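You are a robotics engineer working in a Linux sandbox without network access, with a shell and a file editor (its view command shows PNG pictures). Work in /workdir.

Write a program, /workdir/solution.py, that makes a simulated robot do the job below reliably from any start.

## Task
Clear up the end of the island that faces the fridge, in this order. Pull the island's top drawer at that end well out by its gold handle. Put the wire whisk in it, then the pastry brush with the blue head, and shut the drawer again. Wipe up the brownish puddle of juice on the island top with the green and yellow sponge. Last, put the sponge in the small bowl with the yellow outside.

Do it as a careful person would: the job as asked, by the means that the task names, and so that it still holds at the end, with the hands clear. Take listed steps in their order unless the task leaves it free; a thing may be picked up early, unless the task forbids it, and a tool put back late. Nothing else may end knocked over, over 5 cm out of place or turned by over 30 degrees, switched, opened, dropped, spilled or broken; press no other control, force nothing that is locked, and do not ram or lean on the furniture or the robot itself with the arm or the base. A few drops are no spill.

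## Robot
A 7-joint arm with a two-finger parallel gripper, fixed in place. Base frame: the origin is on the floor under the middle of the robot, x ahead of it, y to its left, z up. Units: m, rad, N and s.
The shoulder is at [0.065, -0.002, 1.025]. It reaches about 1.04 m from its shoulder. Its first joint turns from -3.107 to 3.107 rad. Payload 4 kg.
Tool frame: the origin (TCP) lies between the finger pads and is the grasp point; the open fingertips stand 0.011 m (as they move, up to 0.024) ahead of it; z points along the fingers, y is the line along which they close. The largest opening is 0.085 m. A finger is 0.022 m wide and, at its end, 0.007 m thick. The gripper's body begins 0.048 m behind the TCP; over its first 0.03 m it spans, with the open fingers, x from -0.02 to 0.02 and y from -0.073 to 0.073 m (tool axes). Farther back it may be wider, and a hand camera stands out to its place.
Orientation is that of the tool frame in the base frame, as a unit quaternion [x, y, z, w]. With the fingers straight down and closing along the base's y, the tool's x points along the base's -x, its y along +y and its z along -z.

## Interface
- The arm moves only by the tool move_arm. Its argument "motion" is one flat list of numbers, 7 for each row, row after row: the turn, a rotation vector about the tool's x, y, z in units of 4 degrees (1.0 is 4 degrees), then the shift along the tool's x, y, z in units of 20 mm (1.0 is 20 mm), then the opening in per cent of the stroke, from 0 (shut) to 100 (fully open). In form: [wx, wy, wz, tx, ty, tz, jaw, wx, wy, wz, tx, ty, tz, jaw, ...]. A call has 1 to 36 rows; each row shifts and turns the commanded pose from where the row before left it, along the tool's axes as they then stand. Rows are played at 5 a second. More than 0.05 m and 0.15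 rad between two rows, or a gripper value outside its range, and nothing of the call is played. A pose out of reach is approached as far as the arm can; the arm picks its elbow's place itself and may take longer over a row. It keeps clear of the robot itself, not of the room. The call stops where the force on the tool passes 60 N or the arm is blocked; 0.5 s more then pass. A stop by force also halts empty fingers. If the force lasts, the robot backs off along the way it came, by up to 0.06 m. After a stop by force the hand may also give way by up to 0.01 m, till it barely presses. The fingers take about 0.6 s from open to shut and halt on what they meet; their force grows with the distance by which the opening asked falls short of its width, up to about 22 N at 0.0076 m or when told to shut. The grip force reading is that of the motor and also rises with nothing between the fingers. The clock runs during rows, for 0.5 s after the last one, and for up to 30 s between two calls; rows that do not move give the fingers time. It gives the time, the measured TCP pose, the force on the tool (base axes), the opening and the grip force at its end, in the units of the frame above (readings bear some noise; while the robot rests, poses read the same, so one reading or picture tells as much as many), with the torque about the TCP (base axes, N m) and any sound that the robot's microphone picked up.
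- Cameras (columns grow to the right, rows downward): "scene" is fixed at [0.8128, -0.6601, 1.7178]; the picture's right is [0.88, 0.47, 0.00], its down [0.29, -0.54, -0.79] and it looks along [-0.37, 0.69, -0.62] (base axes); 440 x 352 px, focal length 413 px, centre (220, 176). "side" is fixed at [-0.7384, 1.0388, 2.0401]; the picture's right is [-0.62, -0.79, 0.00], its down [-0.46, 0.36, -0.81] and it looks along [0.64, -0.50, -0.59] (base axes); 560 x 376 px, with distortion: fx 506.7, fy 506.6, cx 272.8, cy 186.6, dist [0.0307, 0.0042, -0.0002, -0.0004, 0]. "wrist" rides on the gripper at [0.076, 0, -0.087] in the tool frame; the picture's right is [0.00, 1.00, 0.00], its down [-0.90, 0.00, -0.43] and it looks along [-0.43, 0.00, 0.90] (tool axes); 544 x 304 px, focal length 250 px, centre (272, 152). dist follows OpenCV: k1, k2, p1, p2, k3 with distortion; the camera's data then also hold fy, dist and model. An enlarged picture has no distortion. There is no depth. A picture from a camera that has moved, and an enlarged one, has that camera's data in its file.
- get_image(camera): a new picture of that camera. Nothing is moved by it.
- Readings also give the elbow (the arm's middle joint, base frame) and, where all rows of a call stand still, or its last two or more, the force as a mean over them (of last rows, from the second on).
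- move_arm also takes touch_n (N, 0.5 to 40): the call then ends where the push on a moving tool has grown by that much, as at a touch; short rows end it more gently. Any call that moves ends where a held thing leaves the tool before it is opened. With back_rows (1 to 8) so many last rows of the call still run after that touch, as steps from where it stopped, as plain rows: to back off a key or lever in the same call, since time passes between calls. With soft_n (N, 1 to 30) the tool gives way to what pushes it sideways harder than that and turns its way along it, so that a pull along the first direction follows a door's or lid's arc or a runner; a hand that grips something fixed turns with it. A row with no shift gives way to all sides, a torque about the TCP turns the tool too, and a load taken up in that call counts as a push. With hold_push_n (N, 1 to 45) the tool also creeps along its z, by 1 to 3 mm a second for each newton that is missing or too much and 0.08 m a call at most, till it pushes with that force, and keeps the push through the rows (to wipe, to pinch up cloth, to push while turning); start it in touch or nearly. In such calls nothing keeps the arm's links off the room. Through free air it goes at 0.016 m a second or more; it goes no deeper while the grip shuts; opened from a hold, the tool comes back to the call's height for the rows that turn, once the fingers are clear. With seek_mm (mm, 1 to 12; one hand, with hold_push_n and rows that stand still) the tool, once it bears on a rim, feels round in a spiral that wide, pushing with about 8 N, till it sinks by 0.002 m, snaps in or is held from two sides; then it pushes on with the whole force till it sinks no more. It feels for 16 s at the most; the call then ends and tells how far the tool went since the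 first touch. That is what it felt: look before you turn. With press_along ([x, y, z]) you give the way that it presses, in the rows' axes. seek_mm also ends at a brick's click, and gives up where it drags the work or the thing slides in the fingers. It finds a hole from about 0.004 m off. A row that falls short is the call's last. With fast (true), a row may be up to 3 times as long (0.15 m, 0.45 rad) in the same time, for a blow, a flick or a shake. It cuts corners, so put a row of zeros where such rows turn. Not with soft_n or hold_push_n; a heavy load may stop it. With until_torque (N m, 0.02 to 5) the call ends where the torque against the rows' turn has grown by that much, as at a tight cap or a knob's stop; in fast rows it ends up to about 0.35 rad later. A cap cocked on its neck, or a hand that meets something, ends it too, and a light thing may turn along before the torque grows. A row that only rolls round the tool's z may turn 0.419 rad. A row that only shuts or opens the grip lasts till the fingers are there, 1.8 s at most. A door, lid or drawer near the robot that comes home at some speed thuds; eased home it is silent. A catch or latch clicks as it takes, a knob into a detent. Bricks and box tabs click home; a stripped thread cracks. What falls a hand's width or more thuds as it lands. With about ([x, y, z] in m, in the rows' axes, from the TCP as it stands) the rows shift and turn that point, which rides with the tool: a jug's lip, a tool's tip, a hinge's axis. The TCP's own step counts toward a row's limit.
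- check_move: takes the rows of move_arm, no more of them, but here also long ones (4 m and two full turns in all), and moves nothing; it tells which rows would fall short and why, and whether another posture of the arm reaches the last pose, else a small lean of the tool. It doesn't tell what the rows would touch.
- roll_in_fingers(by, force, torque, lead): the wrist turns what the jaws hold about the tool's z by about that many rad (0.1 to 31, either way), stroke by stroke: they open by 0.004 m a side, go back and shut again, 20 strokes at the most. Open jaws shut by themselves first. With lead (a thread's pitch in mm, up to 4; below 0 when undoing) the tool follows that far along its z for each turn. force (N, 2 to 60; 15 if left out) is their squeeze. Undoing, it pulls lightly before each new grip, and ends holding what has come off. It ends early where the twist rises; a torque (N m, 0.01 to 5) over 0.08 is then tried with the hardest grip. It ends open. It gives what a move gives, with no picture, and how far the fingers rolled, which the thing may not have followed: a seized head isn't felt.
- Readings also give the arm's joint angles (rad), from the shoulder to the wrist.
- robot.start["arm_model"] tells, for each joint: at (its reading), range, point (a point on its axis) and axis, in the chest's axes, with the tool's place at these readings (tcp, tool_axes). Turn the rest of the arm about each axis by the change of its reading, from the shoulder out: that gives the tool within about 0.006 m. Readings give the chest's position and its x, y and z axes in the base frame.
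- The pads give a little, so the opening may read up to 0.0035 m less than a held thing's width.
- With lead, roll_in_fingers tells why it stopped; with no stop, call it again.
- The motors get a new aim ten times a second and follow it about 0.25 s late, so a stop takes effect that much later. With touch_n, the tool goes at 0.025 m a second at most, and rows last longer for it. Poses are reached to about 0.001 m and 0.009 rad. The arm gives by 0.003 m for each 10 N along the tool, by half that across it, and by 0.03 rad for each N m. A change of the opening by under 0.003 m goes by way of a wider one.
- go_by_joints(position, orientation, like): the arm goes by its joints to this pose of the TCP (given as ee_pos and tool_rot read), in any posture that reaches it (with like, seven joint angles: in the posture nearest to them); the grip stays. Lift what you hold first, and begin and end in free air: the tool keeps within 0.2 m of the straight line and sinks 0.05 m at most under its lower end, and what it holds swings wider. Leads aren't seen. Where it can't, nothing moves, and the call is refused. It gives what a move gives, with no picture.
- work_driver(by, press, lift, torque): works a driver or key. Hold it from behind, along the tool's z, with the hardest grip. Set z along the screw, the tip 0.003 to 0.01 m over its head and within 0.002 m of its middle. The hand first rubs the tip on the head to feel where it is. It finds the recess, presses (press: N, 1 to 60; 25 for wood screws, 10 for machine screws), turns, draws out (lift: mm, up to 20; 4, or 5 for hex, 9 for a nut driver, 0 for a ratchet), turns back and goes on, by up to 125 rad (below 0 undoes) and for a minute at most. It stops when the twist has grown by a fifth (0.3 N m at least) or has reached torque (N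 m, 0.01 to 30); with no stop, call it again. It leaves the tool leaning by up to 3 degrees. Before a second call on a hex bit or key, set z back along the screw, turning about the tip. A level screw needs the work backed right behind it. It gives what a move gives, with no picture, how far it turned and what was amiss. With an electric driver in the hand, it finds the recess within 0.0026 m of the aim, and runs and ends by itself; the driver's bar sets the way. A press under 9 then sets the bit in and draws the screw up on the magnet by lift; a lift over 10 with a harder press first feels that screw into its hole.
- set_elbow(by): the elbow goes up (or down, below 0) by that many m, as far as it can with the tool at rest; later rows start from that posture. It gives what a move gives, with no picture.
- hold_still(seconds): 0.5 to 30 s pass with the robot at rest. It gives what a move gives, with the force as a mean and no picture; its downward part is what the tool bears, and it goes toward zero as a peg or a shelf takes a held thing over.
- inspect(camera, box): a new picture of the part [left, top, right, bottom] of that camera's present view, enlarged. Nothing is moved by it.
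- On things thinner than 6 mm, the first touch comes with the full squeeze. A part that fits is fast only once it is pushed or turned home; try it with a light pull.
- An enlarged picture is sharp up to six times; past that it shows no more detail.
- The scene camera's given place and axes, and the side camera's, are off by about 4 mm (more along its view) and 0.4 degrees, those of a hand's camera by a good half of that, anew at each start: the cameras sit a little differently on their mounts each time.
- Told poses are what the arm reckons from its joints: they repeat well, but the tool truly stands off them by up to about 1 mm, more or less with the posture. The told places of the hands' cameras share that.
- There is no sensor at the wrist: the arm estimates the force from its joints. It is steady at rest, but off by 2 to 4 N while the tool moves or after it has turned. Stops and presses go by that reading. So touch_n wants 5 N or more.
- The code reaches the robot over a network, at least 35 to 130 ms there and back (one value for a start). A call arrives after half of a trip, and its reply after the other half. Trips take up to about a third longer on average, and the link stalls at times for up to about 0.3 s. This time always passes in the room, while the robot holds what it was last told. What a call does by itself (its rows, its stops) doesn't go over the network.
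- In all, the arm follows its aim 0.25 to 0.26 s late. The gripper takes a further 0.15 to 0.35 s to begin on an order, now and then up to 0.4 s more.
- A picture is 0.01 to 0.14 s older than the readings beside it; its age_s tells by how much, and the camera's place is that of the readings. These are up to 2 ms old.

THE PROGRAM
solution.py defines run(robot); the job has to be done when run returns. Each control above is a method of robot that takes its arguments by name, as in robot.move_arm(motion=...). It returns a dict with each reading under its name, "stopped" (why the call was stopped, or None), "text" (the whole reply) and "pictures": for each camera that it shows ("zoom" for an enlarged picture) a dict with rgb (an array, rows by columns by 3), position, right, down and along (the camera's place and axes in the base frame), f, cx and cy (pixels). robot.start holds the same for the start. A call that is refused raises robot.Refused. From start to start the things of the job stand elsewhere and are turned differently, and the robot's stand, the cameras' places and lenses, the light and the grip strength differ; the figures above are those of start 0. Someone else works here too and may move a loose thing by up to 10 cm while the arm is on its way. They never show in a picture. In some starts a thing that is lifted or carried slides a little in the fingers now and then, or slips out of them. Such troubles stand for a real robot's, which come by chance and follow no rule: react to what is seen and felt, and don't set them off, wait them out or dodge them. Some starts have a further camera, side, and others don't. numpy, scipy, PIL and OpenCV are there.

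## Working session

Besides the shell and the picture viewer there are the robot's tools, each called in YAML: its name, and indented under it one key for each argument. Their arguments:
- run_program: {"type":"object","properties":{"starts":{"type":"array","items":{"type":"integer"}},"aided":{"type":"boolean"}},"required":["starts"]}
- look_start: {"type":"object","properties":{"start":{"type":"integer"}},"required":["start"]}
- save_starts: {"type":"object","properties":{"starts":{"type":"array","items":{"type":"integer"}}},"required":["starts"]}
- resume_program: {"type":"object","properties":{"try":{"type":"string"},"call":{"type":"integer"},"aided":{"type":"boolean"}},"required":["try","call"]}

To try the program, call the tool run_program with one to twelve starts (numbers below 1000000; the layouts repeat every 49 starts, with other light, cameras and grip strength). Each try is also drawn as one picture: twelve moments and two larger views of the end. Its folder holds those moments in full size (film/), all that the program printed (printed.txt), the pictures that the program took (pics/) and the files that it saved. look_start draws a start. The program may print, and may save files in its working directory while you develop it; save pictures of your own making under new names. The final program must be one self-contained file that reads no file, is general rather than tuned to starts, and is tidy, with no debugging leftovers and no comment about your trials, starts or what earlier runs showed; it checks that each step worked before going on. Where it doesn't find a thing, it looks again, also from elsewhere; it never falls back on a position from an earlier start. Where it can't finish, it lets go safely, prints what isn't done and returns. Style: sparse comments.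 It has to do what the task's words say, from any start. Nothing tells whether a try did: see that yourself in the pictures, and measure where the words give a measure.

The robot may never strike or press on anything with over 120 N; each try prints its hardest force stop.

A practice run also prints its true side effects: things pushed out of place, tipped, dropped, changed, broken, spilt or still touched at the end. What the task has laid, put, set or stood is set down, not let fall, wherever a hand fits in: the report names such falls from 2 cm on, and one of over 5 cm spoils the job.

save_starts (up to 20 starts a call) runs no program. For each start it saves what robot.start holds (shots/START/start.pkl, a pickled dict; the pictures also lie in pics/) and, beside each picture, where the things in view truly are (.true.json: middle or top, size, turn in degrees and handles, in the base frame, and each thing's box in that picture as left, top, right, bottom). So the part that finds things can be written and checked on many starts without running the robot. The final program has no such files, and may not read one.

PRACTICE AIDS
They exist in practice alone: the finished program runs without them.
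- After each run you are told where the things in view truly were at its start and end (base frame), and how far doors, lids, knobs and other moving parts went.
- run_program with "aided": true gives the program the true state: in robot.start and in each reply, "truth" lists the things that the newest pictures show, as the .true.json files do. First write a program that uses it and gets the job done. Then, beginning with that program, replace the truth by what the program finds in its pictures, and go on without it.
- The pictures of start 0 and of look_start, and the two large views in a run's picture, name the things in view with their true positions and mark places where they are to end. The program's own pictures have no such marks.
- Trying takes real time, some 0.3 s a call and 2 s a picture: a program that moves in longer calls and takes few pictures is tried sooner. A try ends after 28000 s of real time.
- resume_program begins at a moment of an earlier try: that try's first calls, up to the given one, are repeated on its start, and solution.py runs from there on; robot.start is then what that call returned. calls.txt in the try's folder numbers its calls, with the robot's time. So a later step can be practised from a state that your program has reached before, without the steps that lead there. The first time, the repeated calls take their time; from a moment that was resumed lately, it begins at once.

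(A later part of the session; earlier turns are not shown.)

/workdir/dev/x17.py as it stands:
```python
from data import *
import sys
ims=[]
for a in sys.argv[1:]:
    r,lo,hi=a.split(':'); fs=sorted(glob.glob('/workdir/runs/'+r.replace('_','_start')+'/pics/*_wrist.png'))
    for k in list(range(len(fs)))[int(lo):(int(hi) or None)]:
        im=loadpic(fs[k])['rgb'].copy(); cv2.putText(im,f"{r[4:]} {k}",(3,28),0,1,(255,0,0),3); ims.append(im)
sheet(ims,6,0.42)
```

run_program:
  starts: [1289,1290,1291,1292,1293,1294,1295,1296,1297,1298,1299,1300]

```text
start 1289: the program ran to its end; ended at 304 s after 136 calls; force stops 0; side effects: none; picture: runs/078_start1289/film.png
truly, at the start (base frame, m): left top drawer middle [0.418, 0.604, 0.766], slid to 0.0 (shut 0.0, open 0.46); whisk middle [0.07, 0.82, 0.937], turned 90.0 degrees; pastry brush middle [0.309, 0.501, 0.916], turned -27.0 degrees; sponge middle [0.033, 0.529, 0.926]; cereal bowl middle [0.276, 0.841, 0.944], turned -89.0 degrees
truly, at the end (base frame, m): left top drawer middle [0.418, 0.604, 0.766], slid to 0.0 (shut 0.0, open 0.46); whisk middle [0.265, 0.529, 0.769], turned 179.0 degrees; pastry brush middle [0.424, 0.505, 0.748], turned 1.0 degrees; sponge middle [0.279, 0.852, 0.954]; cereal bowl middle [0.276, 0.841, 0.944], turned -89.0 degrees; lemon middle [0.5, 0.97, 0.938], turned 0.0 degrees; apple middle [0.137, 1.091, 0.955], turned 0.0 degrees; serving bowl middle [0.17, 1.1, 0.96], turned 0.0 degrees; orange middle [0.203, 1.121, 0.956], turned 39.0 degrees; water jug middle [0.42, 1.1, 1.015], turned -60.0 degrees; kitchen scale middle [0.62, 0.82, 0.919], turned 0.0 degrees
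truly, parts that move: left top drawer slides from 0 (shut) to 460 (open) mm: 0 at the start, 0 to 182.5 on the way, 0 at the end; kitchen scale tare button slides from 0 (shut) to 2 (open) mm: -0 at the start, -0 to -0 on the way, -0 at the end; left pantry door turns from 0 (shut) to 95 (open) degrees: 0 at the start, 0 to 0 on the way, 0 at the end; right pantry door turns from 0 (shut) to 105 (open) degrees: 0 at the start, 0 to 0 on the way, 0 at the end
All done.

start 1290: the program ran to its end; ended at 308 s after 130 calls; force stops 0; side effects: none; picture: runs/078_start1290/film.png
truly, at the start (base frame, m): left top drawer middle [0.568, 0.554, 0.766], slid to 0.0 (shut 0.0, open 0.46); whisk middle [0.18, 0.767, 0.937], turned -90.0 degrees; pastry brush middle [0.235, 0.473, 0.916], turned -178.0 degrees; sponge middle [0.486, 0.48, 0.926]; cereal bowl middle [0.356, 0.783, 0.944], turned -10.0 degrees
truly, at the end (base frame, m): left top drawer middle [0.568, 0.554, 0.766], slid to 0.0 (shut 0.0, open 0.46); whisk middle [0.398, 0.649, 0.769], turned 0.0 degrees; pastry brush middle [0.503, 0.455, 0.748], turned 1.0 degrees; sponge middle [0.357, 0.784, 0.951]; cereal bowl middle [0.356, 0.783, 0.944], turned -10.0 degrees; apple middle [0.287, 1.041, 0.955], turned 0.0 degrees; serving bowl middle [0.32, 1.05, 0.96], turned 0.0 degrees; orange middle [0.353, 1.071, 0.956], turned 39.0 degrees
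truly, parts that move: left top drawer slides from 0 (shut) to 460 (open) mm: 0 at the start, 0 to 399.3 on the way, 0 at the end; kitchen scale tare button slides from 0 (shut) to 2 (open) mm: -0 at the start, -0 to -0 on the way, -0 at the end; left pantry door turns from 0 (shut) to 95 (open) degrees: 0 at the start, 0 to 0 on the way, 0 at the end; right pantry door turns from 0 (shut) to 105 (open) degrees: 0 at the start, 0 to 0 on the way, 0 at the end
All done.

start 1291: the program ran to its end; ended at 184 s after 82 calls; force stops 0; side effects: none; picture: runs/078_start1291/film.png
truly, at the start (base frame, m): left top drawer middle [0.652, 0.132, 0.766], slid to 0.0 (shut 0.0, open 0.46); whisk middle [0.518, 0.514, 0.937], turned -136.0 degrees; pastry brush middle [0.347, 0.197, 0.916], turned -28.0 degrees; sponge middle [0.334, 0.369, 0.926]; cereal bowl middle [0.722, 0.405, 0.944], turned 94.0 degrees
truly, at the end (base frame, m): left top drawer middle [0.652, 0.132, 0.766], slid to 0.0 (shut 0.0, open 0.46); whisk middle [0.518, 0.514, 0.937], turned -136.0 degrees; pastry brush middle [0.347, 0.197, 0.916], turned -28.0 degrees; sponge middle [0.721, 0.409, 0.951]; cereal bowl middle [0.722, 0.405, 0.944], turned 94.0 degrees; lemon middle [0.969, 0.333, 0.938], turned -45.0 degrees; apple middle [0.797, 0.675, 0.955], turned -45.0 degrees; serving bowl middle [0.827, 0.658, 0.96], turned -45.0 degrees; orange middle [0.865, 0.65, 0.956], turned -6.0 degrees; water jug middle [1.004, 0.481, 1.015], turned -105.0 degrees; kitchen scale middle [0.947, 0.142, 0.919], turned -45.0 degrees
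truly, parts that move: left top drawer slides from 0 (shut) to 460 (open) mm: 0 at the start, 0 to 96.9 on the way, 0 at the end; kitchen scale tare button slides from 0 (shut) to 2 (open) mm: -0 at the start, -0 to -0 on the way, -0 at the end; right pantry door turns from 0 (shut) to 105 (open) degrees: 0 at the start, 0 to 0 on the way, 0 at the end; left pantry door turns from 0 (shut) to 95 (open) degrees: 0 at the start, 0 to 0 on the way, 0 at the end; dial turns from 0 (shut) to 355 (open) degrees: 0 at the start, 0 to 0 on the way, 0 at the end
Not done: pulling the drawer well out and putting the whisk and the brush in (it meets the robot's pedestal after 0.10 m, too little for the hand)

start 1292: the program ran to its end; ended at 215 s after 96 calls; force stops 0; side effects: none; picture: runs/078_start1292/film.png
truly, at the start (base frame, m): left top drawer middle [0.418, 0.504, 0.766], slid to 0.0 (shut 0.0, open 0.46); whisk middle [0.099, 0.693, 0.936], turned 0.0 degrees; pastry brush middle [0.257, 0.346, 0.916], turned 130.0 degrees; sponge middle [0.092, 0.488, 0.926]; cereal bowl middle [0.342, 0.733, 0.944], turned -177.0 degrees
truly, at the end (base frame, m): left top drawer middle [0.418, 0.504, 0.766], slid to 0.0 (shut 0.0, open 0.46); whisk middle [0.099, 0.693, 0.936], turned 0.0 degrees; pastry brush middle [0.257, 0.346, 0.916], turned 130.0 degrees; sponge middle [0.344, 0.736, 0.951]; cereal bowl middle [0.342, 0.733, 0.944], turned -177.0 degrees; lemon middle [0.5, 0.87, 0.938], turned 0.0 degrees; kitchen scale middle [0.62, 0.72, 0.919], turned 0.0 degrees; water jug middle [0.42, 1.0, 1.015], turned -60.0 degrees; kitchen scale tare button middle [0.675, 0.634, 0.929], slid to -0.0 (shut 0.0, open 0.002); serving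 bowl middle [0.17, 1.0, 0.96], turned 0.0 degrees; apple middle [0.137, 0.991, 0.955], turned 0.0 degrees; orange middle [0.203, 1.021, 0.956], turned 39.0 degrees
truly, parts that move: left top drawer slides from 0 (shut) to 460 (open) mm: 0 at the start, 0 to 82.5 on the way, 0 at the end; kitchen scale tare button slides from 0 (shut) to 2 (open) mm: -0 at the start, -0 to -0 on the way, -0 at the end; right pantry door turns from 0 (shut) to 105 (open) degrees: 0 at the start, 0 to 0 on the way, 0 at the end; left pantry door turns from 0 (shut) to 95 (open) degrees: 0 at the start, 0 to 0 on the way, 0 at the end; dial turns from 0 (shut) to 355 (open) degrees: 0 at the start, 0 to 0 on the way, 0 at the end
Not done: pulling the drawer well out and putting the whisk and the brush in (it meets the robot's pedestal after 0.08 m, too little for the hand)

start 1293: the program ran to its end; ended at 422 s after 187 calls; force stops 0; side effects: none; picture: runs/078_start1293/film.png
truly, at the start (base frame, m): left top drawer middle [0.468, 0.554, 0.766], slid to 0.0 (shut 0.0, open 0.46); whisk middle [0.12, 0.77, 0.937], turned 90.0 degrees; pastry brush middle [0.132, 0.402, 0.916], turned 48.0 degrees; sponge middle [0.17, 0.56, 0.926]; cereal bowl middle [0.347, 0.792, 0.944], turned -116.0 degrees
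truly, at the end (base frame, m): left top drawer middle [0.468, 0.554, 0.766], slid to 0.0 (shut 0.0, open 0.46); whisk middle [0.388, 0.552, 0.769], turned 71.0 degrees; pastry brush middle [0.373, 0.502, 0.778], turned 75.0 degrees; sponge middle [0.349, 0.797, 0.951]; cereal bowl middle [0.347, 0.792, 0.944], turned -117.0 degrees; lemon middle [0.55, 0.92, 0.938], turned 0.0 degrees; serving bowl middle [0.22, 1.05, 0.96], turned 0.0 degrees; apple middle [0.187, 1.041, 0.955], turned 0.0 degrees; water jug middle [0.47, 1.05, 1.015], turned -60.0 degrees; orange middle [0.253, 1.071, 0.956], turned 39.0 degrees; kitchen scale middle [0.67, 0.77, 0.919], turned 0.0 degrees
truly, parts that move: left top drawer slides from 0 (shut) to 460 (open) mm: 0 at the start, 0 to 132.5 on the way, 0 at the end; kitchen scale tare button slides from 0 (shut) to 2 (open) mm: -0 at the start, -0 to -0 on the way, -0 at the end; left pantry door turns from 0 (shut) to 95 (open) degrees: 0 at the start, 0 to 0 on the way, 0 at the end; right pantry door turns from 0 (shut) to 105 (open) degrees: 0 at the start, 0 to 0 on the way, 0 at the end
Trying again: the arm finds no way there.
Trying again: the arm was stopped while carrying the brush.
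All done.

start 1294: the program ran to its end; ended at 181 s after 81 calls; force stops 0; side effects: none; picture: runs/078_start1294/film.png
truly, at the start (base frame, m): left top drawer middle [0.518, 0.504, 0.766], slid to 0.0 (shut 0.0, open 0.46); whisk middle [0.149, 0.702, 0.937], turned 94.0 degrees; pastry brush middle [0.318, 0.322, 0.916], turned 179.0 degrees; sponge middle [0.186, 0.484, 0.926]; cereal bowl middle [0.383, 0.737, 0.944], turned -162.0 degrees
truly, at the end (base frame, m): left top drawer middle [0.518, 0.504, 0.766], slid to 0.0 (shut 0.0, open 0.46); whisk middle [0.149, 0.702, 0.937], turned 94.0 degrees; pastry brush middle [0.318, 0.322, 0.916], turned 179.0 degrees; sponge middle [0.382, 0.738, 0.95]; cereal bowl middle [0.383, 0.737, 0.944], turned -162.0 degrees; lemon middle [0.6, 0.87, 0.938], turned 0.0 degrees; apple middle [0.237, 0.991, 0.955], turned 0.0 degrees; serving bowl middle [0.27, 1.0, 0.96], turned 0.0 degrees; orange middle [0.303, 1.021, 0.956], turned 39.0 degrees; water jug middle [0.52, 1.0, 1.015], turned -60.0 degrees; kitchen scale middle [0.72, 0.72, 0.919], turned 0.0 degrees
truly, parts that move: left top drawer slides from 0 (shut) to 460 (open) mm: 0 at the start, 0 to 82.5 on the way, 0 at the end; right pantry door turns from 0 (shut) to 105 (open) degrees: 0 at the start, 0 to 0 on the way, 0 at the end; left pantry door turns from 0 (shut) to 95 (open) degrees: 0 at the start, 0 to 0 on the way, 0 at the end; kitchen scale tare button slides from 0 (shut) to 2 (open) mm: -0 at the start, -0 to -0 on the way, -0 at the end; dial turns from 0 (shut) to 355 (open) degrees: 0 at the start, 0 to 0 on the way, 0 at the end
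Not done: pulling the drawer well out and putting the whisk and the brush in (it meets the robot's pedestal after 0.08 m, too little for the hand)

start 1295: the program ran to its end; ended at 287 s after 129 calls; force stops 0; side effects: none; picture: runs/078_start1295/film.png
truly, at the start (base frame, m): left top drawer middle [0.793, 0.062, 0.766], slid to 0.0 (shut 0.0, open 0.46); whisk middle [0.677, 0.456, 0.937], turned -118.0 degrees; pastry brush middle [0.527, 0.224, 0.916], turned 70.0 degrees; sponge middle [0.65, 0.113, 0.926]; cereal bowl middle [0.843, 0.356, 0.944], turned 116.0 degrees
truly, at the end (base frame, m): left top drawer middle [0.793, 0.062, 0.766], slid to 0.0 (shut 0.0, open 0.46); whisk middle [0.679, 0.187, 0.769], turned -46.0 degrees; pastry brush middle [0.626, 0.094, 0.748], turned 135.0 degrees; sponge middle [0.847, 0.358, 0.951]; cereal bowl middle [0.843, 0.356, 0.944], turned 116.0 degrees; apple middle [0.939, 0.604, 0.955], turned -45.0 degrees; serving bowl middle [0.969, 0.587, 0.96], turned -45.0 degrees; orange middle [1.007, 0.579, 0.956], turned -6.0 degrees; lemon middle [1.11, 0.262, 0.938], turned -45.0 degrees; water jug middle [1.145, 0.411, 1.015], turned -105.0 degrees
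truly, parts that move: left top drawer slides from 0 (shut) to 460 (open) mm: 0 at the start, 0 to 297.1 on the way, 0 at the end; kitchen scale tare button slides from 0 (shut) to 2 (open) mm: -0 at the start, -0 to -0 on the way, -0 at the end; left pantry door turns from 0 (shut) to 95 (open) degrees: 0 at the start, 0 to 0 on the way, 0 at the end; right pantry door turns from 0 (shut) to 105 (open) degrees: 0 at the start, 0 to 0 on the way, 0 at the end
All done.

start 1296: the program ran to its end; ended at 313 s after 138 calls; force stops 0; side effects: none; picture: runs/078_start1296/film.png
truly, at the start (base frame, m): left top drawer middle [0.722, 0.203, 0.766], slid to 0.0 (shut 0.0, open 0.46); whisk middle [0.633, 0.589, 0.937], turned -144.0 degrees; pastry brush middle [0.384, 0.294, 0.916], turned 146.0 degrees; sponge middle [0.449, 0.455, 0.926]; cereal bowl middle [0.802, 0.432, 0.944], turned 142.0 degrees
truly, at the end (base frame, m): left top drawer middle [0.722, 0.203, 0.766], slid to 0.0 (shut 0.0, open 0.46); whisk middle [0.561, 0.278, 0.769], turned -45.0 degrees; pastry brush middle [0.663, 0.133, 0.748], turned -45.0 degrees; sponge middle [0.804, 0.434, 0.951]; cereal bowl middle [0.802, 0.432, 0.944], turned 142.0 degrees; lemon middle [1.039, 0.403, 0.938], turned -45.0 degrees; kitchen scale middle [1.018, 0.213, 0.919], turned -45.0 degrees; water jug middle [1.075, 0.552, 1.015], turned -105.0 degrees; serving bowl middle [0.898, 0.729, 0.96], turned -45.0 degrees; apple middle [0.868, 0.746, 0.955], turned -45.0 degrees; orange middle [0.936, 0.721, 0.956], turned -6.0 degrees; kitchen scale tare button middle [0.996, 0.113, 0.929], slid to -0.0 (shut 0.0, open 0.002)
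truly, parts that move: left top drawer slides from 0 (shut) to 460 (open) mm: 0 at the start, 0 to 196.9 on the way, 0 at the end; kitchen scale tare button slides from 0 (shut) to 2 (open) mm: -0 at the start, -0 to -0 on the way, -0 at the end; right pantry door turns from 0 (shut) to 105 (open) degrees: 0 at the start, 0 to 0 on the way, 0 at the end; left pantry door turns from 0 (shut) to 95 (open) degrees: 0 at the start, 0 to 0 on the way, 0 at the end; dial turns from 0 (shut) to 355 (open) degrees: 0 at the start, 0 to 0 on the way, 0 at the end
All done.

start 1297: the program ran to its end; ended at 314 s after 137 calls; force stops 0; side effects: none; picture: runs/078_start1297/film.png
truly, at the start (base frame, m): left top drawer middle [0.722, -0.08, 0.766], slid to 0.0 (shut 0.0, open 0.46); whisk middle [0.616, 0.32, 0.937], turned -161.0 degrees; pastry brush middle [0.399, 0.031, 0.916], turned 137.0 degrees; sponge middle [0.537, 0.069, 0.926]; cereal bowl middle [0.78, 0.168, 0.944], turned -111.0 degrees
truly, at the end (base frame, m): left top drawer middle [0.722, -0.08, 0.766], slid to 0.0 (shut 0.0, open 0.46); whisk middle [0.557, 0.003, 0.767], turned -43.0 degrees; pastry brush middle [0.636, -0.123, 0.748], turned -45.0 degrees; sponge middle [0.78, 0.168, 0.95]; cereal bowl middle [0.78, 0.168, 0.944], turned -111.0 degrees; apple middle [0.868, 0.463, 0.955], turned -45.0 degrees; lemon middle [1.039, 0.121, 0.938], turned -45.0 degrees; serving bowl middle [0.898, 0.446, 0.96], turned -45.0 degrees; orange middle [0.936, 0.438, 0.956], turned -6.0 degrees; water jug middle [1.075, 0.269, 1.015], turned -105.0 degrees
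truly, parts that move: left top drawer slides from 0 (shut) to 460 (open) mm: 0 at the start, 0 to 197.2 on the way, 0 at the end; kitchen scale tare button slides from 0 (shut) to 2 (open) mm: -0 at the start, -0 to -0 on the way, -0 at the end; left pantry door turns from 0 (shut) to 95 (open) degrees: 0 at the start, 0 to 0 on the way, 0 at the end; right pantry door turns from 0 (shut) to 105 (open) degrees: 0 at the start, 0 to 0 on the way, 0 at the end
All done.

start 1298: the program ran to its end; ended at 297 s after 128 calls; force stops 0; side effects: none; picture: runs/078_start1298/film.png
truly, at the start (base frame, m): left top drawer middle [0.668, 0.554, 0.766], slid to 0.0 (shut 0.0, open 0.46); whisk middle [0.342, 0.778, 0.937], turned 45.0 degrees; pastry brush middle [0.524, 0.379, 0.916], turned 166.0 degrees; sponge middle [0.296, 0.482, 0.926]; cereal bowl middle [0.599, 0.759, 0.944], turned 13.0 degrees
truly, at the end (base frame, m): left top drawer middle [0.668, 0.554, 0.766], slid to 0.0 (shut 0.0, open 0.46); whisk middle [0.57, 0.647, 0.769], turned 0.0 degrees; pastry brush middle [0.527, 0.452, 0.748], turned 180.0 degrees; sponge middle [0.602, 0.765, 0.951]; cereal bowl middle [0.599, 0.759, 0.944], turned 13.0 degrees; lemon middle [0.75, 0.92, 0.938], turned 0.0 degrees; kitchen scale middle [0.87, 0.77, 0.919], turned 0.0 degrees; apple middle [0.387, 1.041, 0.955], turned 0.0 degrees; serving bowl middle [0.42, 1.05, 0.96], turned 0.0 degrees
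truly, parts that move: left top drawer slides from 0 (shut) to 460 (open) mm: 0 at the start, 0 to 398.7 on the way, 0 at the end; left pantry door turns from 0 (shut) to 95 (open) degrees: 0 at the start, 0 to 0 on the way, 0 at the end; right pantry door turns from 0 (shut) to 105 (open) degrees: 0 at the start, 0 to 0 on the way, 0 at the end; kitchen scale tare button slides from 0 (shut) to 2 (open) mm: -0 at the start, -0 to -0 on the way, -0 at the end; dial turns from 0 (shut) to 355 (open) degrees: 0 at the start, 0 to 0 on the way, 0 at the end
All done.

start 1299: the program ran to its end; ended at 192 s after 87 calls; force stops 0; side effects: none; picture: runs/078_start1299/film.png
truly, at the start (base frame, m): left top drawer middle [0.652, 0.132, 0.766], slid to 0.0 (shut 0.0, open 0.46); whisk middle [0.586, 0.49, 0.937], turned 55.0 degrees; pastry brush middle [0.478, 0.142, 0.916], turned 130.0 degrees; sponge middle [0.288, 0.25, 0.926]; cereal bowl middle [0.725, 0.391, 0.944], turned 119.0 degrees
truly, at the end (base frame, m): left top drawer middle [0.652, 0.132, 0.766], slid to 0.0 (shut 0.0, open 0.46); whisk middle [0.586, 0.49, 0.937], turned 55.0 degrees; pastry brush middle [0.478, 0.142, 0.916], turned 130.0 degrees; sponge middle [0.725, 0.392, 0.95]; cereal bowl middle [0.725, 0.391, 0.944], turned 119.0 degrees; lemon middle [0.969, 0.333, 0.938], turned -45.0 degrees; serving bowl middle [0.827, 0.658, 0.96], turned -45.0 degrees; apple middle [0.797, 0.675, 0.955], turned -45.0 degrees; water jug middle [1.004, 0.481, 1.015], turned -105.0 degrees; orange middle [0.865, 0.65, 0.956], turned -6.0 degrees; kitchen scale middle [0.947, 0.142, 0.919], turned -45.0 degrees
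truly, parts that move: left top drawer slides from 0 (shut) to 460 (open) mm: 0 at the start, 0 to 96.9 on the way, 0 at the end; kitchen scale tare button slides from 0 (shut) to 2 (open) mm: -0 at the start, -0 to -0 on the way, -0 at the end; right pantry door turns from 0 (shut) to 105 (open) degrees: 0 at the start, 0 to 0 on the way, 0 at the end; left pantry door turns from 0 (shut) to 95 (open) degrees: 0 at the start, 0 to 0 on the way, 0 at the end; dial turns from 0 (shut) to 355 (open) degrees: 0 at the start, 0 to 0 on the way, 0 at the end
Not done: pulling the drawer well out and putting the whisk and the brush in (it meets the robot's pedestal after 0.10 m, too little for the hand)

start 1300: the program ran to its end; ended at 322 s after 140 calls; force stops 0; side effects: none; picture: runs/078_start1300/film.png
truly, at the start (base frame, m): left top drawer middle [0.568, 0.454, 0.766], slid to 0.0 (shut 0.0, open 0.46); whisk middle [0.22, 0.67, 0.937], turned 90.0 degrees; pastry brush middle [0.376, 0.319, 0.916], turned 125.0 degrees; sponge middle [0.229, 0.301, 0.926]; cereal bowl middle [0.402, 0.704, 0.944], turned -155.0 degrees
truly, at the end (base frame, m): left top drawer middle [0.568, 0.454, 0.766], slid to 0.0 (shut 0.0, open 0.46); whisk middle [0.414, 0.565, 0.769], turned 179.0 degrees; pastry brush middle [0.503, 0.357, 0.748], turned 0.0 degrees; sponge middle [0.402, 0.705, 0.951]; cereal bowl middle [0.402, 0.704, 0.944], turned -155.0 degrees; apple middle [0.287, 0.941, 0.955], turned 0.0 degrees; serving bowl middle [0.32, 0.95, 0.96], turned 0.0 degrees; orange middle [0.353, 0.971, 0.956], turned 39.0 degrees; lemon middle [0.65, 0.82, 0.938], turned 0.0 degrees; water jug middle [0.57, 0.95, 1.015], turned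 -60.0 degrees
truly, parts that move: left top drawer slides from 0 (shut) to 460 (open) mm: 0 at the start, 0 to 399 on the way, 0 at the end; kitchen scale tare button slides from 0 (shut) to 2 (open) mm: -0 at the start, -0 to -0 on the way, -0 at the end; left pantry door turns from 0 (shut) to 95 (open) degrees: 0 at the start, 0 to 0 on the way, 0 at the end; right pantry door turns from 0 (shut) to 105 (open) degrees: 0 at the start, 0 to 0 on the way, 0 at the end
All done.
```

run_program:
  starts: [1301,1302,1303,1304,1305,1306,1307,1308,1309,1310,1311,1312]

```text
start 1301: the program ran to its end; ended at 179 s after 83 calls; force stops 0; side effects: none; picture: runs/079_start1301/film.png
truly, at the start (base frame, m): left top drawer middle [0.652, 0.132, 0.766], slid to 0.0 (shut 0.0, open 0.46); whisk middle [0.569, 0.509, 0.936], turned -70.0 degrees; pastry brush middle [0.379, 0.245, 0.916], turned -76.0 degrees; sponge middle [0.432, 0.416, 0.926]; cereal bowl middle [0.779, 0.368, 0.944], turned 56.0 degrees
truly, at the end (base frame, m): left top drawer middle [0.652, 0.132, 0.766], slid to 0.0 (shut 0.0, open 0.46); whisk middle [0.569, 0.509, 0.936], turned -70.0 degrees; pastry brush middle [0.379, 0.245, 0.916], turned -76.0 degrees; sponge middle [0.778, 0.369, 0.95]; cereal bowl middle [0.779, 0.368, 0.944], turned 56.0 degrees; lemon middle [0.969, 0.332, 0.938], turned -45.0 degrees; water jug middle [1.004, 0.481, 1.015], turned -105.0 degrees; kitchen scale middle [0.948, 0.141, 0.919], turned -45.0 degrees; serving bowl middle [0.827, 0.658, 0.96], turned -45.0 degrees; apple middle [0.797, 0.675, 0.955], turned -45.0 degrees; orange middle [0.866, 0.65, 0.956], turned -6.0 degrees; kitchen scale tare button middle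 [0.926, 0.042, 0.929], slid to -0.0 (shut 0.0, open 0.002)
truly, parts that move: left top drawer slides from 0 (shut) to 460 (open) mm: 0 at the start, 0 to 97.1 on the way, 0 at the end; kitchen scale tare button slides from 0 (shut) to 2 (open) mm: -0 at the start, -0 to -0 on the way, -0 at the end; right pantry door turns from 0 (shut) to 105 (open) degrees: 0 at the start, 0 to 0 on the way, 0 at the end; left pantry door turns from 0 (shut) to 95 (open) degrees: 0 at the start, 0 to 0 on the way, 0 at the end; dial turns from 0 (shut) to 355 (open) degrees: 0 at the start, 0 to 0 on the way, 0 at the end
Not done: pulling the drawer well out and putting the whisk and the brush in (it meets the robot's pedestal after 0.10 m, too little for the hand)

start 1302: the program ran to its end; ended at 299 s after 134 calls; force stops 0; side effects: none; picture: runs/079_start1302/film.png
truly, at the start (base frame, m): left top drawer middle [0.722, -0.08, 0.766], slid to 0.0 (shut 0.0, open 0.46); whisk middle [0.683, 0.3, 0.937], turned -58.0 degrees; pastry brush middle [0.434, -0.013, 0.916], turned -26.0 degrees; sponge middle [0.466, 0.139, 0.926]; cereal bowl middle [0.872, 0.057, 0.944], turned -42.0 degrees
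truly, at the end (base frame, m): left top drawer middle [0.722, -0.08, 0.766], slid to 0.0 (shut 0.0, open 0.46); whisk middle [0.611, -0.075, 0.767], turned 135.0 degrees; pastry brush middle [0.656, -0.153, 0.748], turned -46.0 degrees; sponge middle [0.876, 0.058, 0.951]; cereal bowl middle [0.872, 0.057, 0.944], turned -42.0 degrees; lemon middle [1.039, 0.12, 0.938], turned -45.0 degrees; kitchen scale middle [1.018, -0.071, 0.919], turned -45.0 degrees; kitchen scale tare button middle [0.996, -0.17, 0.929], slid to -0.0 (shut 0.0, open 0.002); water jug middle [1.075, 0.269, 1.015], turned -105.0 degrees
truly, parts that move: left top drawer slides from 0 (shut) to 460 (open) mm: 0 at the start, 0 to 197.1 on the way, 0 at the end; kitchen scale tare button slides from 0 (shut) to 2 (open) mm: -0 at the start, -0 to -0 on the way, -0 at the end; right pantry door turns from 0 (shut) to 105 (open) degrees: 0 at the start, 0 to 0 on the way, 0 at the end; left pantry door turns from 0 (shut) to 95 (open) degrees: 0 at the start, 0 to 0 on the way, 0 at the end; dial turns from 0 (shut) to 355 (open) degrees: 0 at the start, 0 to 0 on the way, 0 at the end
All done.

start 1303: the program ran to its end; ended at 316 s after 148 calls; force stops 0; side effects: none; picture: runs/079_start1303/film.png
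truly, at the start (base frame, m): left top drawer middle [0.722, 0.132, 0.766], slid to 0.0 (shut 0.0, open 0.46); whisk middle [0.551, 0.504, 0.937], turned 48.0 degrees; pastry brush middle [0.51, 0.307, 0.916], turned 53.0 degrees; sponge middle [0.626, 0.155, 0.926]; cereal bowl middle [0.765, 0.487, 0.944], turned -138.0 degrees
truly, at the end (base frame, m): left top drawer middle [0.722, 0.132, 0.766], slid to 0.0 (shut 0.0, open 0.46); whisk middle [0.539, 0.214, 0.769], turned 134.0 degrees; pastry brush middle [0.637, 0.087, 0.748], turned -45.0 degrees; sponge middle [0.768, 0.492, 0.951]; cereal bowl middle [0.765, 0.487, 0.944], turned -138.0 degrees; apple middle [0.868, 0.675, 0.955], turned -45.0 degrees; serving bowl middle [0.898, 0.658, 0.96], turned -45.0 degrees; orange middle [0.936, 0.65, 0.956], turned -6.0 degrees; water jug middle [1.075, 0.481, 1.015], turned -105.0 degrees; lemon middle [1.039, 0.333, 0.938], turned -45.0 degrees
truly, parts that move: left top drawer slides from 0 (shut) to 460 (open) mm: 0 at the start, 0 to 197 on the way, 0 at the end; kitchen scale tare button slides from 0 (shut) to 2 (open) mm: -0 at the start, -0 to -0 on the way, -0 at the end; right pantry door turns from 0 (shut) to 105 (open) degrees: 0 at the start, 0 to 0 on the way, 0 at the end; left pantry door turns from 0 (shut) to 95 (open) degrees: 0 at the start, 0 to 0 on the way, 0 at the end
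Trying again: the brush slipped out.
All done.

start 1304: the program ran to its end; ended at 334 s after 144 calls; force stops 0; side effects: none; picture: runs/079_start1304/film.png
truly, at the start (base frame, m): left top drawer middle [0.793, -0.151, 0.766], slid to 0.0 (shut 0.0, open 0.46); whisk middle [0.696, 0.209, 0.937], turned 135.0 degrees; pastry brush middle [0.486, -0.07, 0.916], turned -92.0 degrees; sponge middle [0.626, -0.155, 0.926]; cereal bowl middle [0.927, 0.086, 0.944], turned 151.0 degrees
truly, at the end (base frame, m): left top drawer middle [0.793, -0.151, 0.766], slid to 0.0 (shut 0.0, open 0.46); whisk middle [0.769, 0.035, 0.769], turned 134.0 degrees; pastry brush middle [0.678, -0.177, 0.748], turned -45.0 degrees; sponge middle [0.931, 0.087, 0.951]; cereal bowl middle [0.927, 0.086, 0.944], turned 151.0 degrees; lemon middle [1.11, 0.05, 0.938], turned -45.0 degrees; serving bowl middle [0.969, 0.375, 0.96], turned -45.0 degrees; apple middle [0.939, 0.392, 0.955], turned -45.0 degrees; orange middle [1.007, 0.367, 0.956], turned -6.0 degrees; water jug middle [1.145, 0.198, 1.015], turned -105.0 degrees; kitchen scale middle [1.089, -0.141, 0.919], turned -45.0 degrees
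truly, parts that move: left top drawer slides from 0 (shut) to 460 (open) mm: 0 at the start, 0 to 401 on the way, 0 at the end; left pantry door turns from 0 (shut) to 95 (open) degrees: 0 at the start, 0 to 0 on the way, 0 at the end; right pantry door turns from 0 (shut) to 105 (open) degrees: 0 at the start, 0 to 0 on the way, 0 at the end; kitchen scale tare button slides from 0 (shut) to 2 (open) mm: -0 at the start, -0 to -0 on the way, -0 at the end; dial turns from 0 (shut) to 355 (open) degrees: 0 at the start, 0 to 0 on the way, 0 at the end
All done.

start 1305: the program ran to its end; ended at 298 s after 131 calls; force stops 0; side effects: none; picture: runs/079_start1305/film.png
truly, at the start (base frame, m): left top drawer middle [0.722, -0.009, 0.766], slid to 0.0 (shut 0.0, open 0.46); whisk middle [0.549, 0.298, 0.937], turned -152.0 degrees; pastry brush middle [0.438, 0.127, 0.916], turned -45.0 degrees; sponge middle [0.415, 0.056, 0.926]; cereal bowl middle [0.795, 0.291, 0.944], turned -140.0 degrees
truly, at the end (base frame, m): left top drawer middle [0.722, -0.009, 0.766], slid to 0.0 (shut 0.0, open 0.46); whisk middle [0.591, 0.051, 0.769], turned -40.0 degrees; pastry brush middle [0.558, 0.025, 0.748], turned 135.0 degrees; sponge middle [0.797, 0.29, 0.951]; cereal bowl middle [0.795, 0.291, 0.944], turned -140.0 degrees; apple middle [0.868, 0.534, 0.955], turned -45.0 degrees; serving bowl middle [0.898, 0.517, 0.96], turned -45.0 degrees; orange middle [0.936, 0.509, 0.956], turned -6.0 degrees; lemon middle [1.039, 0.191, 0.938], turned -45.0 degrees; water jug middle [1.075, 0.34, 1.015], turned -105.0 degrees
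truly, parts that move: left top drawer slides from 0 (shut) to 460 (open) mm: 0 at the start, 0 to 197 on the way, 0 at the end; kitchen scale tare button slides from 0 (shut) to 2 (open) mm: -0 at the start, -0 to -0 on the way, -0 at the end; right pantry door turns from 0 (shut) to 105 (open) degrees: 0 at the start, 0 to 0 on the way, 0 at the end; left pantry door turns from 0 (shut) to 95 (open) degrees: 0 at the start, 0 to 0 on the way, 0 at the end
All done.

start 1306: the program ran to its end; ended at 180 s after 84 calls; force stops 0; side effects: none; picture: runs/079_start1306/film.png
truly, at the start (base frame, m): left top drawer middle [0.652, 0.132, 0.766], slid to 0.0 (shut 0.0, open 0.46); whisk middle [0.544, 0.526, 0.937], turned 45.0 degrees; pastry brush middle [0.393, 0.177, 0.916], turned -178.0 degrees; sponge middle [0.528, 0.369, 0.926]; cereal bowl middle [0.657, 0.46, 0.944], turned 39.0 degrees
truly, at the end (base frame, m): left top drawer middle [0.652, 0.132, 0.766], slid to 0.0 (shut 0.0, open 0.46); whisk middle [0.544, 0.526, 0.937], turned 45.0 degrees; pastry brush middle [0.393, 0.177, 0.916], turned -178.0 degrees; sponge middle [0.658, 0.459, 0.95]; cereal bowl middle [0.657, 0.46, 0.944], turned 39.0 degrees; apple middle [0.797, 0.675, 0.955], turned -45.0 degrees; serving bowl middle [0.827, 0.658, 0.96], turned -45.0 degrees; orange middle [0.865, 0.65, 0.956], turned -6.0 degrees; lemon middle [0.969, 0.333, 0.938], turned -45.0 degrees
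truly, parts that move: left top drawer slides from 0 (shut) to 460 (open) mm: 0 at the start, 0 to 97 on the way, 0 at the end; kitchen scale tare button slides from 0 (shut) to 2 (open) mm: -0 at the start, -0 to -0 on the way, -0 at the end; right pantry door turns from 0 (shut) to 105 (open) degrees: 0 at the start, 0 to 0 on the way, 0 at the end; left pantry door turns from 0 (shut) to 95 (open) degrees: 0 at the start, 0 to 0 on the way, 0 at the end; dial turns from 0 (shut) to 355 (open) degrees: 0 at the start, 0 to 0 on the way, 0 at the end
Not done: pulling the drawer well out and putting the whisk and the brush in (it meets the robot's pedestal after 0.10 m, too little for the hand)

start 1307: the program ran to its end; ended at 310 s after 139 calls; force stops 0; side effects: none; picture: runs/079_start1307/film.png
truly, at the start (base frame, m): left top drawer middle [0.793, 0.062, 0.766], slid to 0.0 (shut 0.0, open 0.46); whisk middle [0.7, 0.46, 0.937], turned 45.0 degrees; pastry brush middle [0.646, 0.106, 0.916], turned 159.0 degrees; sponge middle [0.45, 0.219, 0.926]; cereal bowl middle [0.869, 0.307, 0.944], turned 73.0 degrees
truly, at the end (base frame, m): left top drawer middle [0.793, 0.062, 0.766], slid to 0.0 (shut 0.0, open 0.46); whisk middle [0.675, 0.203, 0.769], turned 136.0 degrees; pastry brush middle [0.68, 0.039, 0.748], turned -45.0 degrees; sponge middle [0.873, 0.307, 0.951]; cereal bowl middle [0.869, 0.307, 0.944], turned 73.0 degrees; lemon middle [1.11, 0.262, 0.938], turned -45.0 degrees; apple middle [0.939, 0.604, 0.955], turned -45.0 degrees; serving bowl middle [0.969, 0.587, 0.96], turned -45.0 degrees; water jug middle [1.145, 0.411, 1.015], turned -105.0 degrees; orange middle [1.007, 0.579, 0.956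], turned -6.0 degrees; kitchen scale middle [1.089, 0.071, 0.919], turned -45.0 degrees
truly, parts that move: left top drawer slides from 0 (shut) to 460 (open) mm: 0 at the start, 0 to 297.1 on the way, 0 at the end; kitchen scale tare button slides from 0 (shut) to 2 (open) mm: -0 at the start, -0 to -0 on the way, -0 at the end; left pantry door turns from 0 (shut) to 95 (open) degrees: 0 at the start, 0 to 0 on the way, 0 at the end; right pantry door turns from 0 (shut) to 105 (open) degrees: 0 at the start, 0 to 0 on the way, 0 at the end
Trying again: the whisk slipped out.
Trying again: the brush slipped out.
All done.

start 1308: the program ran to its end; ended at 500 s after 238 calls; force stops 0; side effects: none; picture: runs/079_start1308/film.png
truly, at the start (base frame, m): left top drawer middle [0.318, 0.604, 0.766], slid to 0.0 (shut 0.0, open 0.46); whisk middle [0.029, 0.831, 0.937], turned 0.0 degrees; pastry brush middle [0.044, 0.432, 0.916], turned 170.0 degrees; sponge middle [0.065, 0.563, 0.926]; cereal bowl middle [0.277, 0.83, 0.944], turned 166.0 degrees
truly, at the end (base frame, m): left top drawer middle [0.318, 0.604, 0.766], slid to 0.0 (shut 0.0, open 0.46); whisk middle [0.26, 0.51, 0.767], turned -2.0 degrees; pastry brush middle [0.106, 0.497, 0.763], turned 178.0 degrees; sponge middle [0.277, 0.834, 0.951]; cereal bowl middle [0.277, 0.83, 0.944], turned 166.0 degrees; lemon middle [0.4, 0.97, 0.938], turned 0.0 degrees; kitchen scale middle [0.52, 0.82, 0.919], turned 0.0 degrees; kitchen scale tare button middle [0.575, 0.734, 0.929], slid to -0.0 (shut 0.0, open 0.002); water jug middle [0.32, 1.1, 1.015], turned -60.0 degrees; serving bowl middle [0.07, 1.1, 0.96], turned 0.0 degrees
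truly, parts that move: left top drawer slides from 0 (shut) to 460 (open) mm: 0 at the start, 0 to 182.5 on the way, 0 at the end; right pantry door turns from 0 (shut) to 105 (open) degrees: 0 at the start, 0 to 0 on the way, 0 at the end; left pantry door turns from 0 (shut) to 95 (open) degrees: 0 at the start, 0 to 0 on the way, 0 at the end; kitchen scale tare button slides from 0 (shut) to 2 (open) mm: -0 at the start, -0 to -0 on the way, -0 at the end; dial turns from 0 (shut) to 355 (open) degrees: 0 at the start, 0 to 0 on the way, 0 at the end
Trying again: the brush does not go into the drawer.
Trying again: the brush does not go into the drawer.
Trying again: the brush does not go into the drawer.
Trying again: the brush does not go into the drawer.
Trying again: the brush does not go into the drawer.
All done.

start 1309: the program ran to its end; ended at 297 s after 133 calls; force stops 0; side effects: none; picture: runs/079_start1309/film.png
truly, at the start (base frame, m): left top drawer middle [0.652, 0.273, 0.766], slid to 0.0 (shut 0.0, open 0.46); whisk middle [0.559, 0.672, 0.937], turned 45.0 degrees; pastry brush middle [0.474, 0.3, 0.916], turned -47.0 degrees; sponge middle [0.346, 0.443, 0.926]; cereal bowl middle [0.669, 0.57, 0.944], turned 84.0 degrees
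truly, at the end (base frame, m): left top drawer middle [0.652, 0.273, 0.766], slid to 0.0 (shut 0.0, open 0.46); whisk middle [0.523, 0.308, 0.769], turned 139.0 degrees; pastry brush middle [0.586, 0.201, 0.748], turned -45.0 degrees; sponge middle [0.672, 0.572, 0.951]; cereal bowl middle [0.669, 0.57, 0.944], turned 84.0 degrees; apple middle [0.797, 0.816, 0.955], turned -45.0 degrees; serving bowl middle [0.827, 0.799, 0.96], turned -45.0 degrees; lemon middle [0.969, 0.474, 0.938], turned -45.0 degrees; orange middle [0.866, 0.791, 0.956], turned -6.0 degrees; water jug middle [1.004, 0.622, 1.015], turned -105.0 degrees
truly, parts that move: left top drawer slides from 0 (shut) to 460 (open) mm: 0 at the start, 0 to 181.8 on the way, 0 at the end; kitchen scale tare button slides from 0 (shut) to 2 (open) mm: -0 at the start, -0 to -0 on the way, -0 at the end; right pantry door turns from 0 (shut) to 105 (open) degrees: 0 at the start, 0 to 0 on the way, 0 at the end; left pantry door turns from 0 (shut) to 95 (open) degrees: 0 at the start, 0 to 0 on the way, 0 at the end
All done.

start 1310: the program ran to its end; ended at 274 s after 124 calls; force stops 0; side effects: none; picture: runs/079_start1310/film.png
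truly, at the start (base frame, m): left top drawer middle [0.722, 0.061, 0.766], slid to 0.0 (shut 0.0, open 0.46); whisk middle [0.629, 0.46, 0.937], turned 45.0 degrees; pastry brush middle [0.39, 0.189, 0.916], turned 160.0 degrees; sponge middle [0.68, 0.347, 0.926]; cereal bowl middle [0.849, 0.238, 0.944], turned -142.0 degrees
truly, at the end (base frame, m): left top drawer middle [0.722, 0.061, 0.766], slid to 0.0 (shut 0.0, open 0.46); whisk middle [0.541, 0.145, 0.769], turned 135.0 degrees; pastry brush middle [0.636, 0.016, 0.748], turned -44.0 degrees; sponge middle [0.852, 0.237, 0.951]; cereal bowl middle [0.849, 0.238, 0.944], turned -142.0 degrees; lemon middle [1.039, 0.262, 0.938], turned -45.0 degrees; kitchen scale middle [1.018, 0.071, 0.919], turned -45.0 degrees; kitchen scale tare button middle [0.996, -0.029, 0.929], slid to -0.0 (shut 0.0, open 0.002); water jug middle [1.075, 0.41, 1.015], turned -105.0 degrees; serving bowl middle [0.898, 0.587, 0.96], turned -45.0 degrees
truly, parts that move: left top drawer slides from 0 (shut) to 460 (open) mm: 0 at the start, 0 to 197.1 on the way, 0 at the end; kitchen scale tare button slides from 0 (shut) to 2 (open) mm: -0 at the start, -0 to -0 on the way, -0 at the end; right pantry door turns from 0 (shut) to 105 (open) degrees: 0 at the start, 0 to 0 on the way, 0 at the end; left pantry door turns from 0 (shut) to 95 (open) degrees: 0 at the start, 0 to 0 on the way, 0 at the end; dial turns from 0 (shut) to 355 (open) degrees: 0 at the start, 0 to 0 on the way, 0 at the end
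All done.

start 1311: the program ran to its end; ended at 190 s after 89 calls; force stops 0; side effects: none; picture: runs/079_start1311/film.png
truly, at the start (base frame, m): left top drawer middle [0.652, 0.132, 0.766], slid to 0.0 (shut 0.0, open 0.46); whisk middle [0.558, 0.531, 0.937], turned 45.0 degrees; pastry brush middle [0.452, 0.164, 0.916], turned 38.0 degrees; sponge middle [0.397, 0.349, 0.926]; cereal bowl middle [0.644, 0.434, 0.944], turned 43.0 degrees
truly, at the end (base frame, m): left top drawer middle [0.652, 0.132, 0.766], slid to 0.0 (shut 0.0, open 0.46); whisk middle [0.558, 0.531, 0.937], turned 45.0 degrees; pastry brush middle [0.452, 0.164, 0.916], turned 38.0 degrees; sponge middle [0.644, 0.434, 0.95]; cereal bowl middle [0.644, 0.434, 0.944], turned 43.0 degrees; apple middle [0.797, 0.675, 0.955], turned -45.0 degrees; serving bowl middle [0.827, 0.658, 0.96], turned -45.0 degrees; orange middle [0.865, 0.65, 0.956], turned -6.0 degrees
truly, parts that move: left top drawer slides from 0 (shut) to 460 (open) mm: 0 at the start, 0 to 97 on the way, 0 at the end; kitchen scale tare button slides from 0 (shut) to 2 (open) mm: -0 at the start, -0 to -0 on the way, -0 at the end; right pantry door turns from 0 (shut) to 105 (open) degrees: 0 at the start, 0 to 0 on the way, 0 at the end; left pantry door turns from 0 (shut) to 95 (open) degrees: 0 at the start, 0 to 0 on the way, 0 at the end
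Not done: pulling the drawer well out and putting the whisk and the brush in (it meets the robot's pedestal after 0.10 m, too little for the hand)

start 1312: the program ran to its end; ended at 561 s after 259 calls; force stops 0; side effects: none; picture: runs/079_start1312/film.png
truly, at the start (base frame, m): left top drawer middle [0.793, 0.061, 0.766], slid to 0.0 (shut 0.0, open 0.46); whisk middle [0.7, 0.46, 0.937], turned 45.0 degrees; pastry brush middle [0.435, 0.26, 0.916], turned 42.0 degrees; sponge middle [0.495, 0.146, 0.926]; cereal bowl middle [0.866, 0.296, 0.944], turned 29.0 degrees
truly, at the end (base frame, m): left top drawer middle [0.793, 0.061, 0.766], slid to 0.0 (shut 0.0, open 0.46); whisk middle [0.668, 0.199, 0.769], turned 135.0 degrees; pastry brush middle [0.652, 0.063, 0.748], turned -45.0 degrees; sponge middle [0.865, 0.294, 0.951]; cereal bowl middle [0.866, 0.296, 0.944], turned 29.0 degrees; lemon middle [1.11, 0.262, 0.938], turned -45.0 degrees; kitchen scale middle [1.089, 0.071, 0.919], turned -45.0 degrees; apple middle [0.939, 0.604, 0.955], turned -45.0 degrees; serving bowl middle [0.969, 0.587, 0.96], turned -45.0 degrees; water jug middle [1.146, 0.41, 1.015], turned -105.0 degrees; orange middle [1.007, 0.579, 0.956], turned -6.0 degrees
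truly, parts that move: left top drawer slides from 0 (shut) to 460 (open) mm: 0 at the start, 0 to 297 on the way, 0 at the end; kitchen scale tare button slides from 0 (shut) to 2 (open) mm: -0 at the start, -0 to -0 on the way, -0 at the end; left pantry door turns from 0 (shut) to 95 (open) degrees: 0 at the start, 0 to 0 on the way, 0 at the end; right pantry door turns from 0 (shut) to 105 (open) degrees: 0 at the start, 0 to 0 on the way, 0 at the end
Trying again: the sponge is not seen in the bowl.
Trying again: the sponge is not seen in the bowl.
Trying again: the sponge is not seen in the bowl.
Trying again: the sponge is not seen in the bowl.
Trying again: the sponge is not seen in the bowl.
All done.
```

```bash
cd /workdir/dev; python3 x17.py 079_1303:14:26 079_1307:11:23 079_1312:22:34; cp v.png v1.png; cd ../runs; awk '{printf "%s:%.1f%s ", $1, $2-t, substr($4,1,2); t=$2}' 079_start1308/calls.txt | cut -d' ' -f70-200; echo; awk '{printf "%s:%.1f%s ", $1, $2-t, substr($4,1,2); t=$2}' 079_start1312/calls.txt | cut -d' ' -f110-175; cat ../dev/rfull.py; cat ../dev/src/z_*.py
```

```text
70:3.1mo 71:3.9mo 72:2.3go 73:0.1ge 74:3.3mo 75:0.1ge 76:2.9mo 77:1.3go 78:2.2mo 79:1.7go 80:0.1ge 81:1.0mo 82:2.2mo 83:0.1ge 84:1.6mo 85:1.0mo 86:2.7mo 87:8.1mo 88:2.4mo 89:2.8mo 90:1.3mo 91:2.2mo 92:1.2mo 93:1.3mo 94:2.3mo 95:0.1ge 96:3.8mo 97:0.1ge 98:1.0mo 99:2.4mo 100:0.0ge 101:2.1mo 102:0.9mo 103:2.8mo 104:7.9mo 105:2.4mo 106:2.7mo 107:1.4mo 108:1.9mo 109:1.5mo 110:1.3mo 111:2.4mo 112:0.0ge 113:4.0mo 114:0.1ge 115:1.0mo 116:2.5mo 117:1.0mo 118:2.4mo 119:0.0ge 120:2.0mo 121:1.8go 122:0.2ge 123:3.8mo 124:0.1ge 125:1.0mo 126:2.4mo 127:0.1ge 128:1.6mo 129:1.0mo 130:2.1mo 131:8.0mo 132:2.5mo 133:2.3mo 134:1.4mo 135:2.2mo 136:1.2mo 137:1.3mo 138:2.3mo 139:0.0ge 140:3.7mo 141:0.0ge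 142:1.1mo 143:2.4mo 144:0.0ge 145:1.5mo 146:0.9mo 147:2.2mo 148:8.0mo 149:2.5mo 150:2.2mo 151:1.3mo 152:2.2mo 153:1.3mo 154:1.2mo 155:2.3mo 156:0.0ge 157:4.5mo 158:0.1ge 159:1.2mo 160:2.4mo 161:0.0ge 162:1.7mo 163:1.0mo 164:2.1mo 165:8.0mo 166:3.1mo 167:2.1mo 168:1.4mo 169:2.2mo 170:1.4mo 171:1.2mo 172:2.3mo 173:0.1ge 174:4.7mo 175:0.1ge 176:1.8mo 177:2.3mo 178:0.1ge 179:1.6mo 180:1.0mo 181:2.2mo 182:7.7mo 183:1.4mo 184:1.4mo 185:2.6mo 186:2.3mo 187:1.3go 188:2.2mo 189:1.9go 190:0.1ge 191:2.6mo 192:1.5go 193:2.1mo 194:1.1mo 195:2.0mo 196:1.4mo 197:7.3mo 198:3.4mo 199:1.3mo 200:1.2mo

110:2.2mo 111:0.1ge 112:2.1mo 113:1.1mo 114:3.0mo 115:6.4mo 116:2.3mo 117:0.1ge 118:2.3mo 119:0.1ge 120:2.9mo 121:4.1mo 122:0.1ge 123:1.9mo 124:4.0mo 125:5.8mo 126:1.6mo 127:1.3mo 128:2.6mo 129:1.8mo 130:0.1ge 131:2.4mo 132:1.6go 133:2.3mo 134:1.6go 135:0.2ge 136:4.9mo 137:1.2go 138:0.1ge 139:1.1mo 140:2.3mo 141:0.1ge 142:3.2mo 143:1.1mo 144:3.5mo 145:0.2ge 146:2.8mo 147:4.1mo 148:0.1ge 149:1.9mo 150:4.0mo 151:5.8mo 152:1.4mo 153:1.3mo 154:2.4mo 155:2.0mo 156:0.1ge 157:2.6mo 158:1.9go 159:2.4mo 160:1.7go 161:1.5mo 162:1.0go 163:0.1ge 164:4.6mo 165:1.8go 166:1.4mo 167:2.3go 168:0.2ge 169:1.1mo 170:2.4mo 171:0.1ge 172:1.9mo 173:1.1mo 174:3.4mo 175:0.1ge
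_run=run
def run(robot):
    import traceback, time
    robot=Spy(robot); t0=time.process_time(); J=[]
    def wrap(o,n,show):
        f=getattr(o,n)
        def g(*a,**k):
            t=time.process_time(); r=f(*a,**k); log('   >',n,show(r),'%.1fs'%(time.process_time()-t)); return r
        setattr(o,n,g)
    def stage(n):
        f=getattr(Job,n)
        def g(j,*a):
            J[:]=[j]; robot.tag=a[0].name if a else n.split('_')[0]; log('==',robot.tag); n0=robot.n
            try: return f(j,*a)
            except Exception: log(traceback.format_exc()); raise
            finally: print(robot.n-n0,end=' ')
        setattr(Job,n,g)
    S=lambda s: s and (s.place,s.axis,round(float(s.score),2))
    wrap(Thing,'refind',S); wrap(Job,'locate',S); wrap(Thing,'resting',lambda s:(round(s.place[2],3),round(s.axis[2],2)))
    wrap(Job,'juice_left',lambda r:None if r is None else (len(r),r.mean(0))); wrap(Job,'follow_bowl',str); wrap(Job,'sponge_in_bowl',str)
    wrap(Arm,'rank',lambda r:(len(r),r and round(float(r[0][0]),2)))
    for t in (WHISK,BRUSH): 
        def g(view,surface,f=t.find,t=t):
            r=f(view,surface)
            if surface.top<.8: log('   > in drawer',t.name,S(r))
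            return r
        t.find=g
    i0=Trouble.__init__
    def init(s,*a): i0(s,*a); log('   !!',type(s).__name__,*a)
    Trouble.__init__=init
    for n in 'survey open_drawer stow shut_drawer wipe put_sponge_away'.split(): stage(n)
    try: _run(robot)
    finally:
        j=J[0]; robot.extra=dict(mount=j.mount,island=j.island and (j.island.corner,j.island.u),puddle=j.puddle); robot.save()


np.set_printoptions(precision=4, suppress=True, linewidth=220)
def log(*a):
    with open('log.txt', 'a') as f: print(*a, file=f)
class Spy:
    def __init__(s, r):
        s.r = r; s.start = r.start; s.Refused = r.Refused; s.n = 0; s.truth = {}; s.tag = ''; s.pics = []; s.extra = None; s.up(r.start)
    def up(s, o):
        if 'ee_pos' in o: s.p = np.array(o['ee_pos']); s.R = Rotation.from_quat(o['tool_rot']).as_matrix()
        for t in o.get('truth', []):
            old = s.truth.get(t['name']); s.truth[t['name']] = t; c = np.array(t.get('centre', 0))
            if old and 'drawer' not in t['name'] and 'glove' not in t['name'] and np.abs(c - old['centre']).max() > .002:
                log('   MOVED', s.n, t['name'], c, 'by', np.round((c - old['centre']) * 1000), 'in tool', np.round((c - s.p) @ s.R * 1000), t.get('yaw'))
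    def save(s):
        import pickle
        pickle.dump(dict(pics=s.pics, truth=s.truth, extra=s.extra), open('meta.pkl', 'wb'))
    def __getattr__(s, name):
        def f(**k):
            opts = {a: b for a, b in k.items() if a not in ('motion', 'position', 'orientation', 'like')}
            try: o = getattr(s.r, name)(**k)
            except s.Refused as e:
                log('REFUSED', name, opts, e); raise
            s.n += 1; s.up(o)
            if 'ee_pos' in o:
                extra = [l for l in o['text'].split('\n') if l.split(':')[0] not in ('time_s','ee_pos','tool_rot','ft_force','moment','gripper_width','grip_force','joint angles','elbow','chest position','chest axes',"joints allow a turn about the tool's z of")]
                log(f"#{s.n} {o['time_s']} {name[:4]}", len(k.get('motion', [])) // 7, opts or '', o['ee_pos'], 'F', o['ft_force'], 'w', o['gripper_width'], o['grip_force'], 'q', np.round(o['joint angles'], 2),
                    ('dq %.2f' % np.abs(np.array(k['like']) - o['joint angles']).max()) if 'like' in k else '', ' | '.join(extra)[:170])
            elif name == 'check_move': log(f'#{s.n}', name, o['text'][:170])
            else:
                log(f'#{s.n}', name, opts)
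                for c, p in o['pictures'].items(): s.pics.append((s.tag, s.n, c, [float(x) for x in p['position']], o.get('truth')))
            return o
        return f
```

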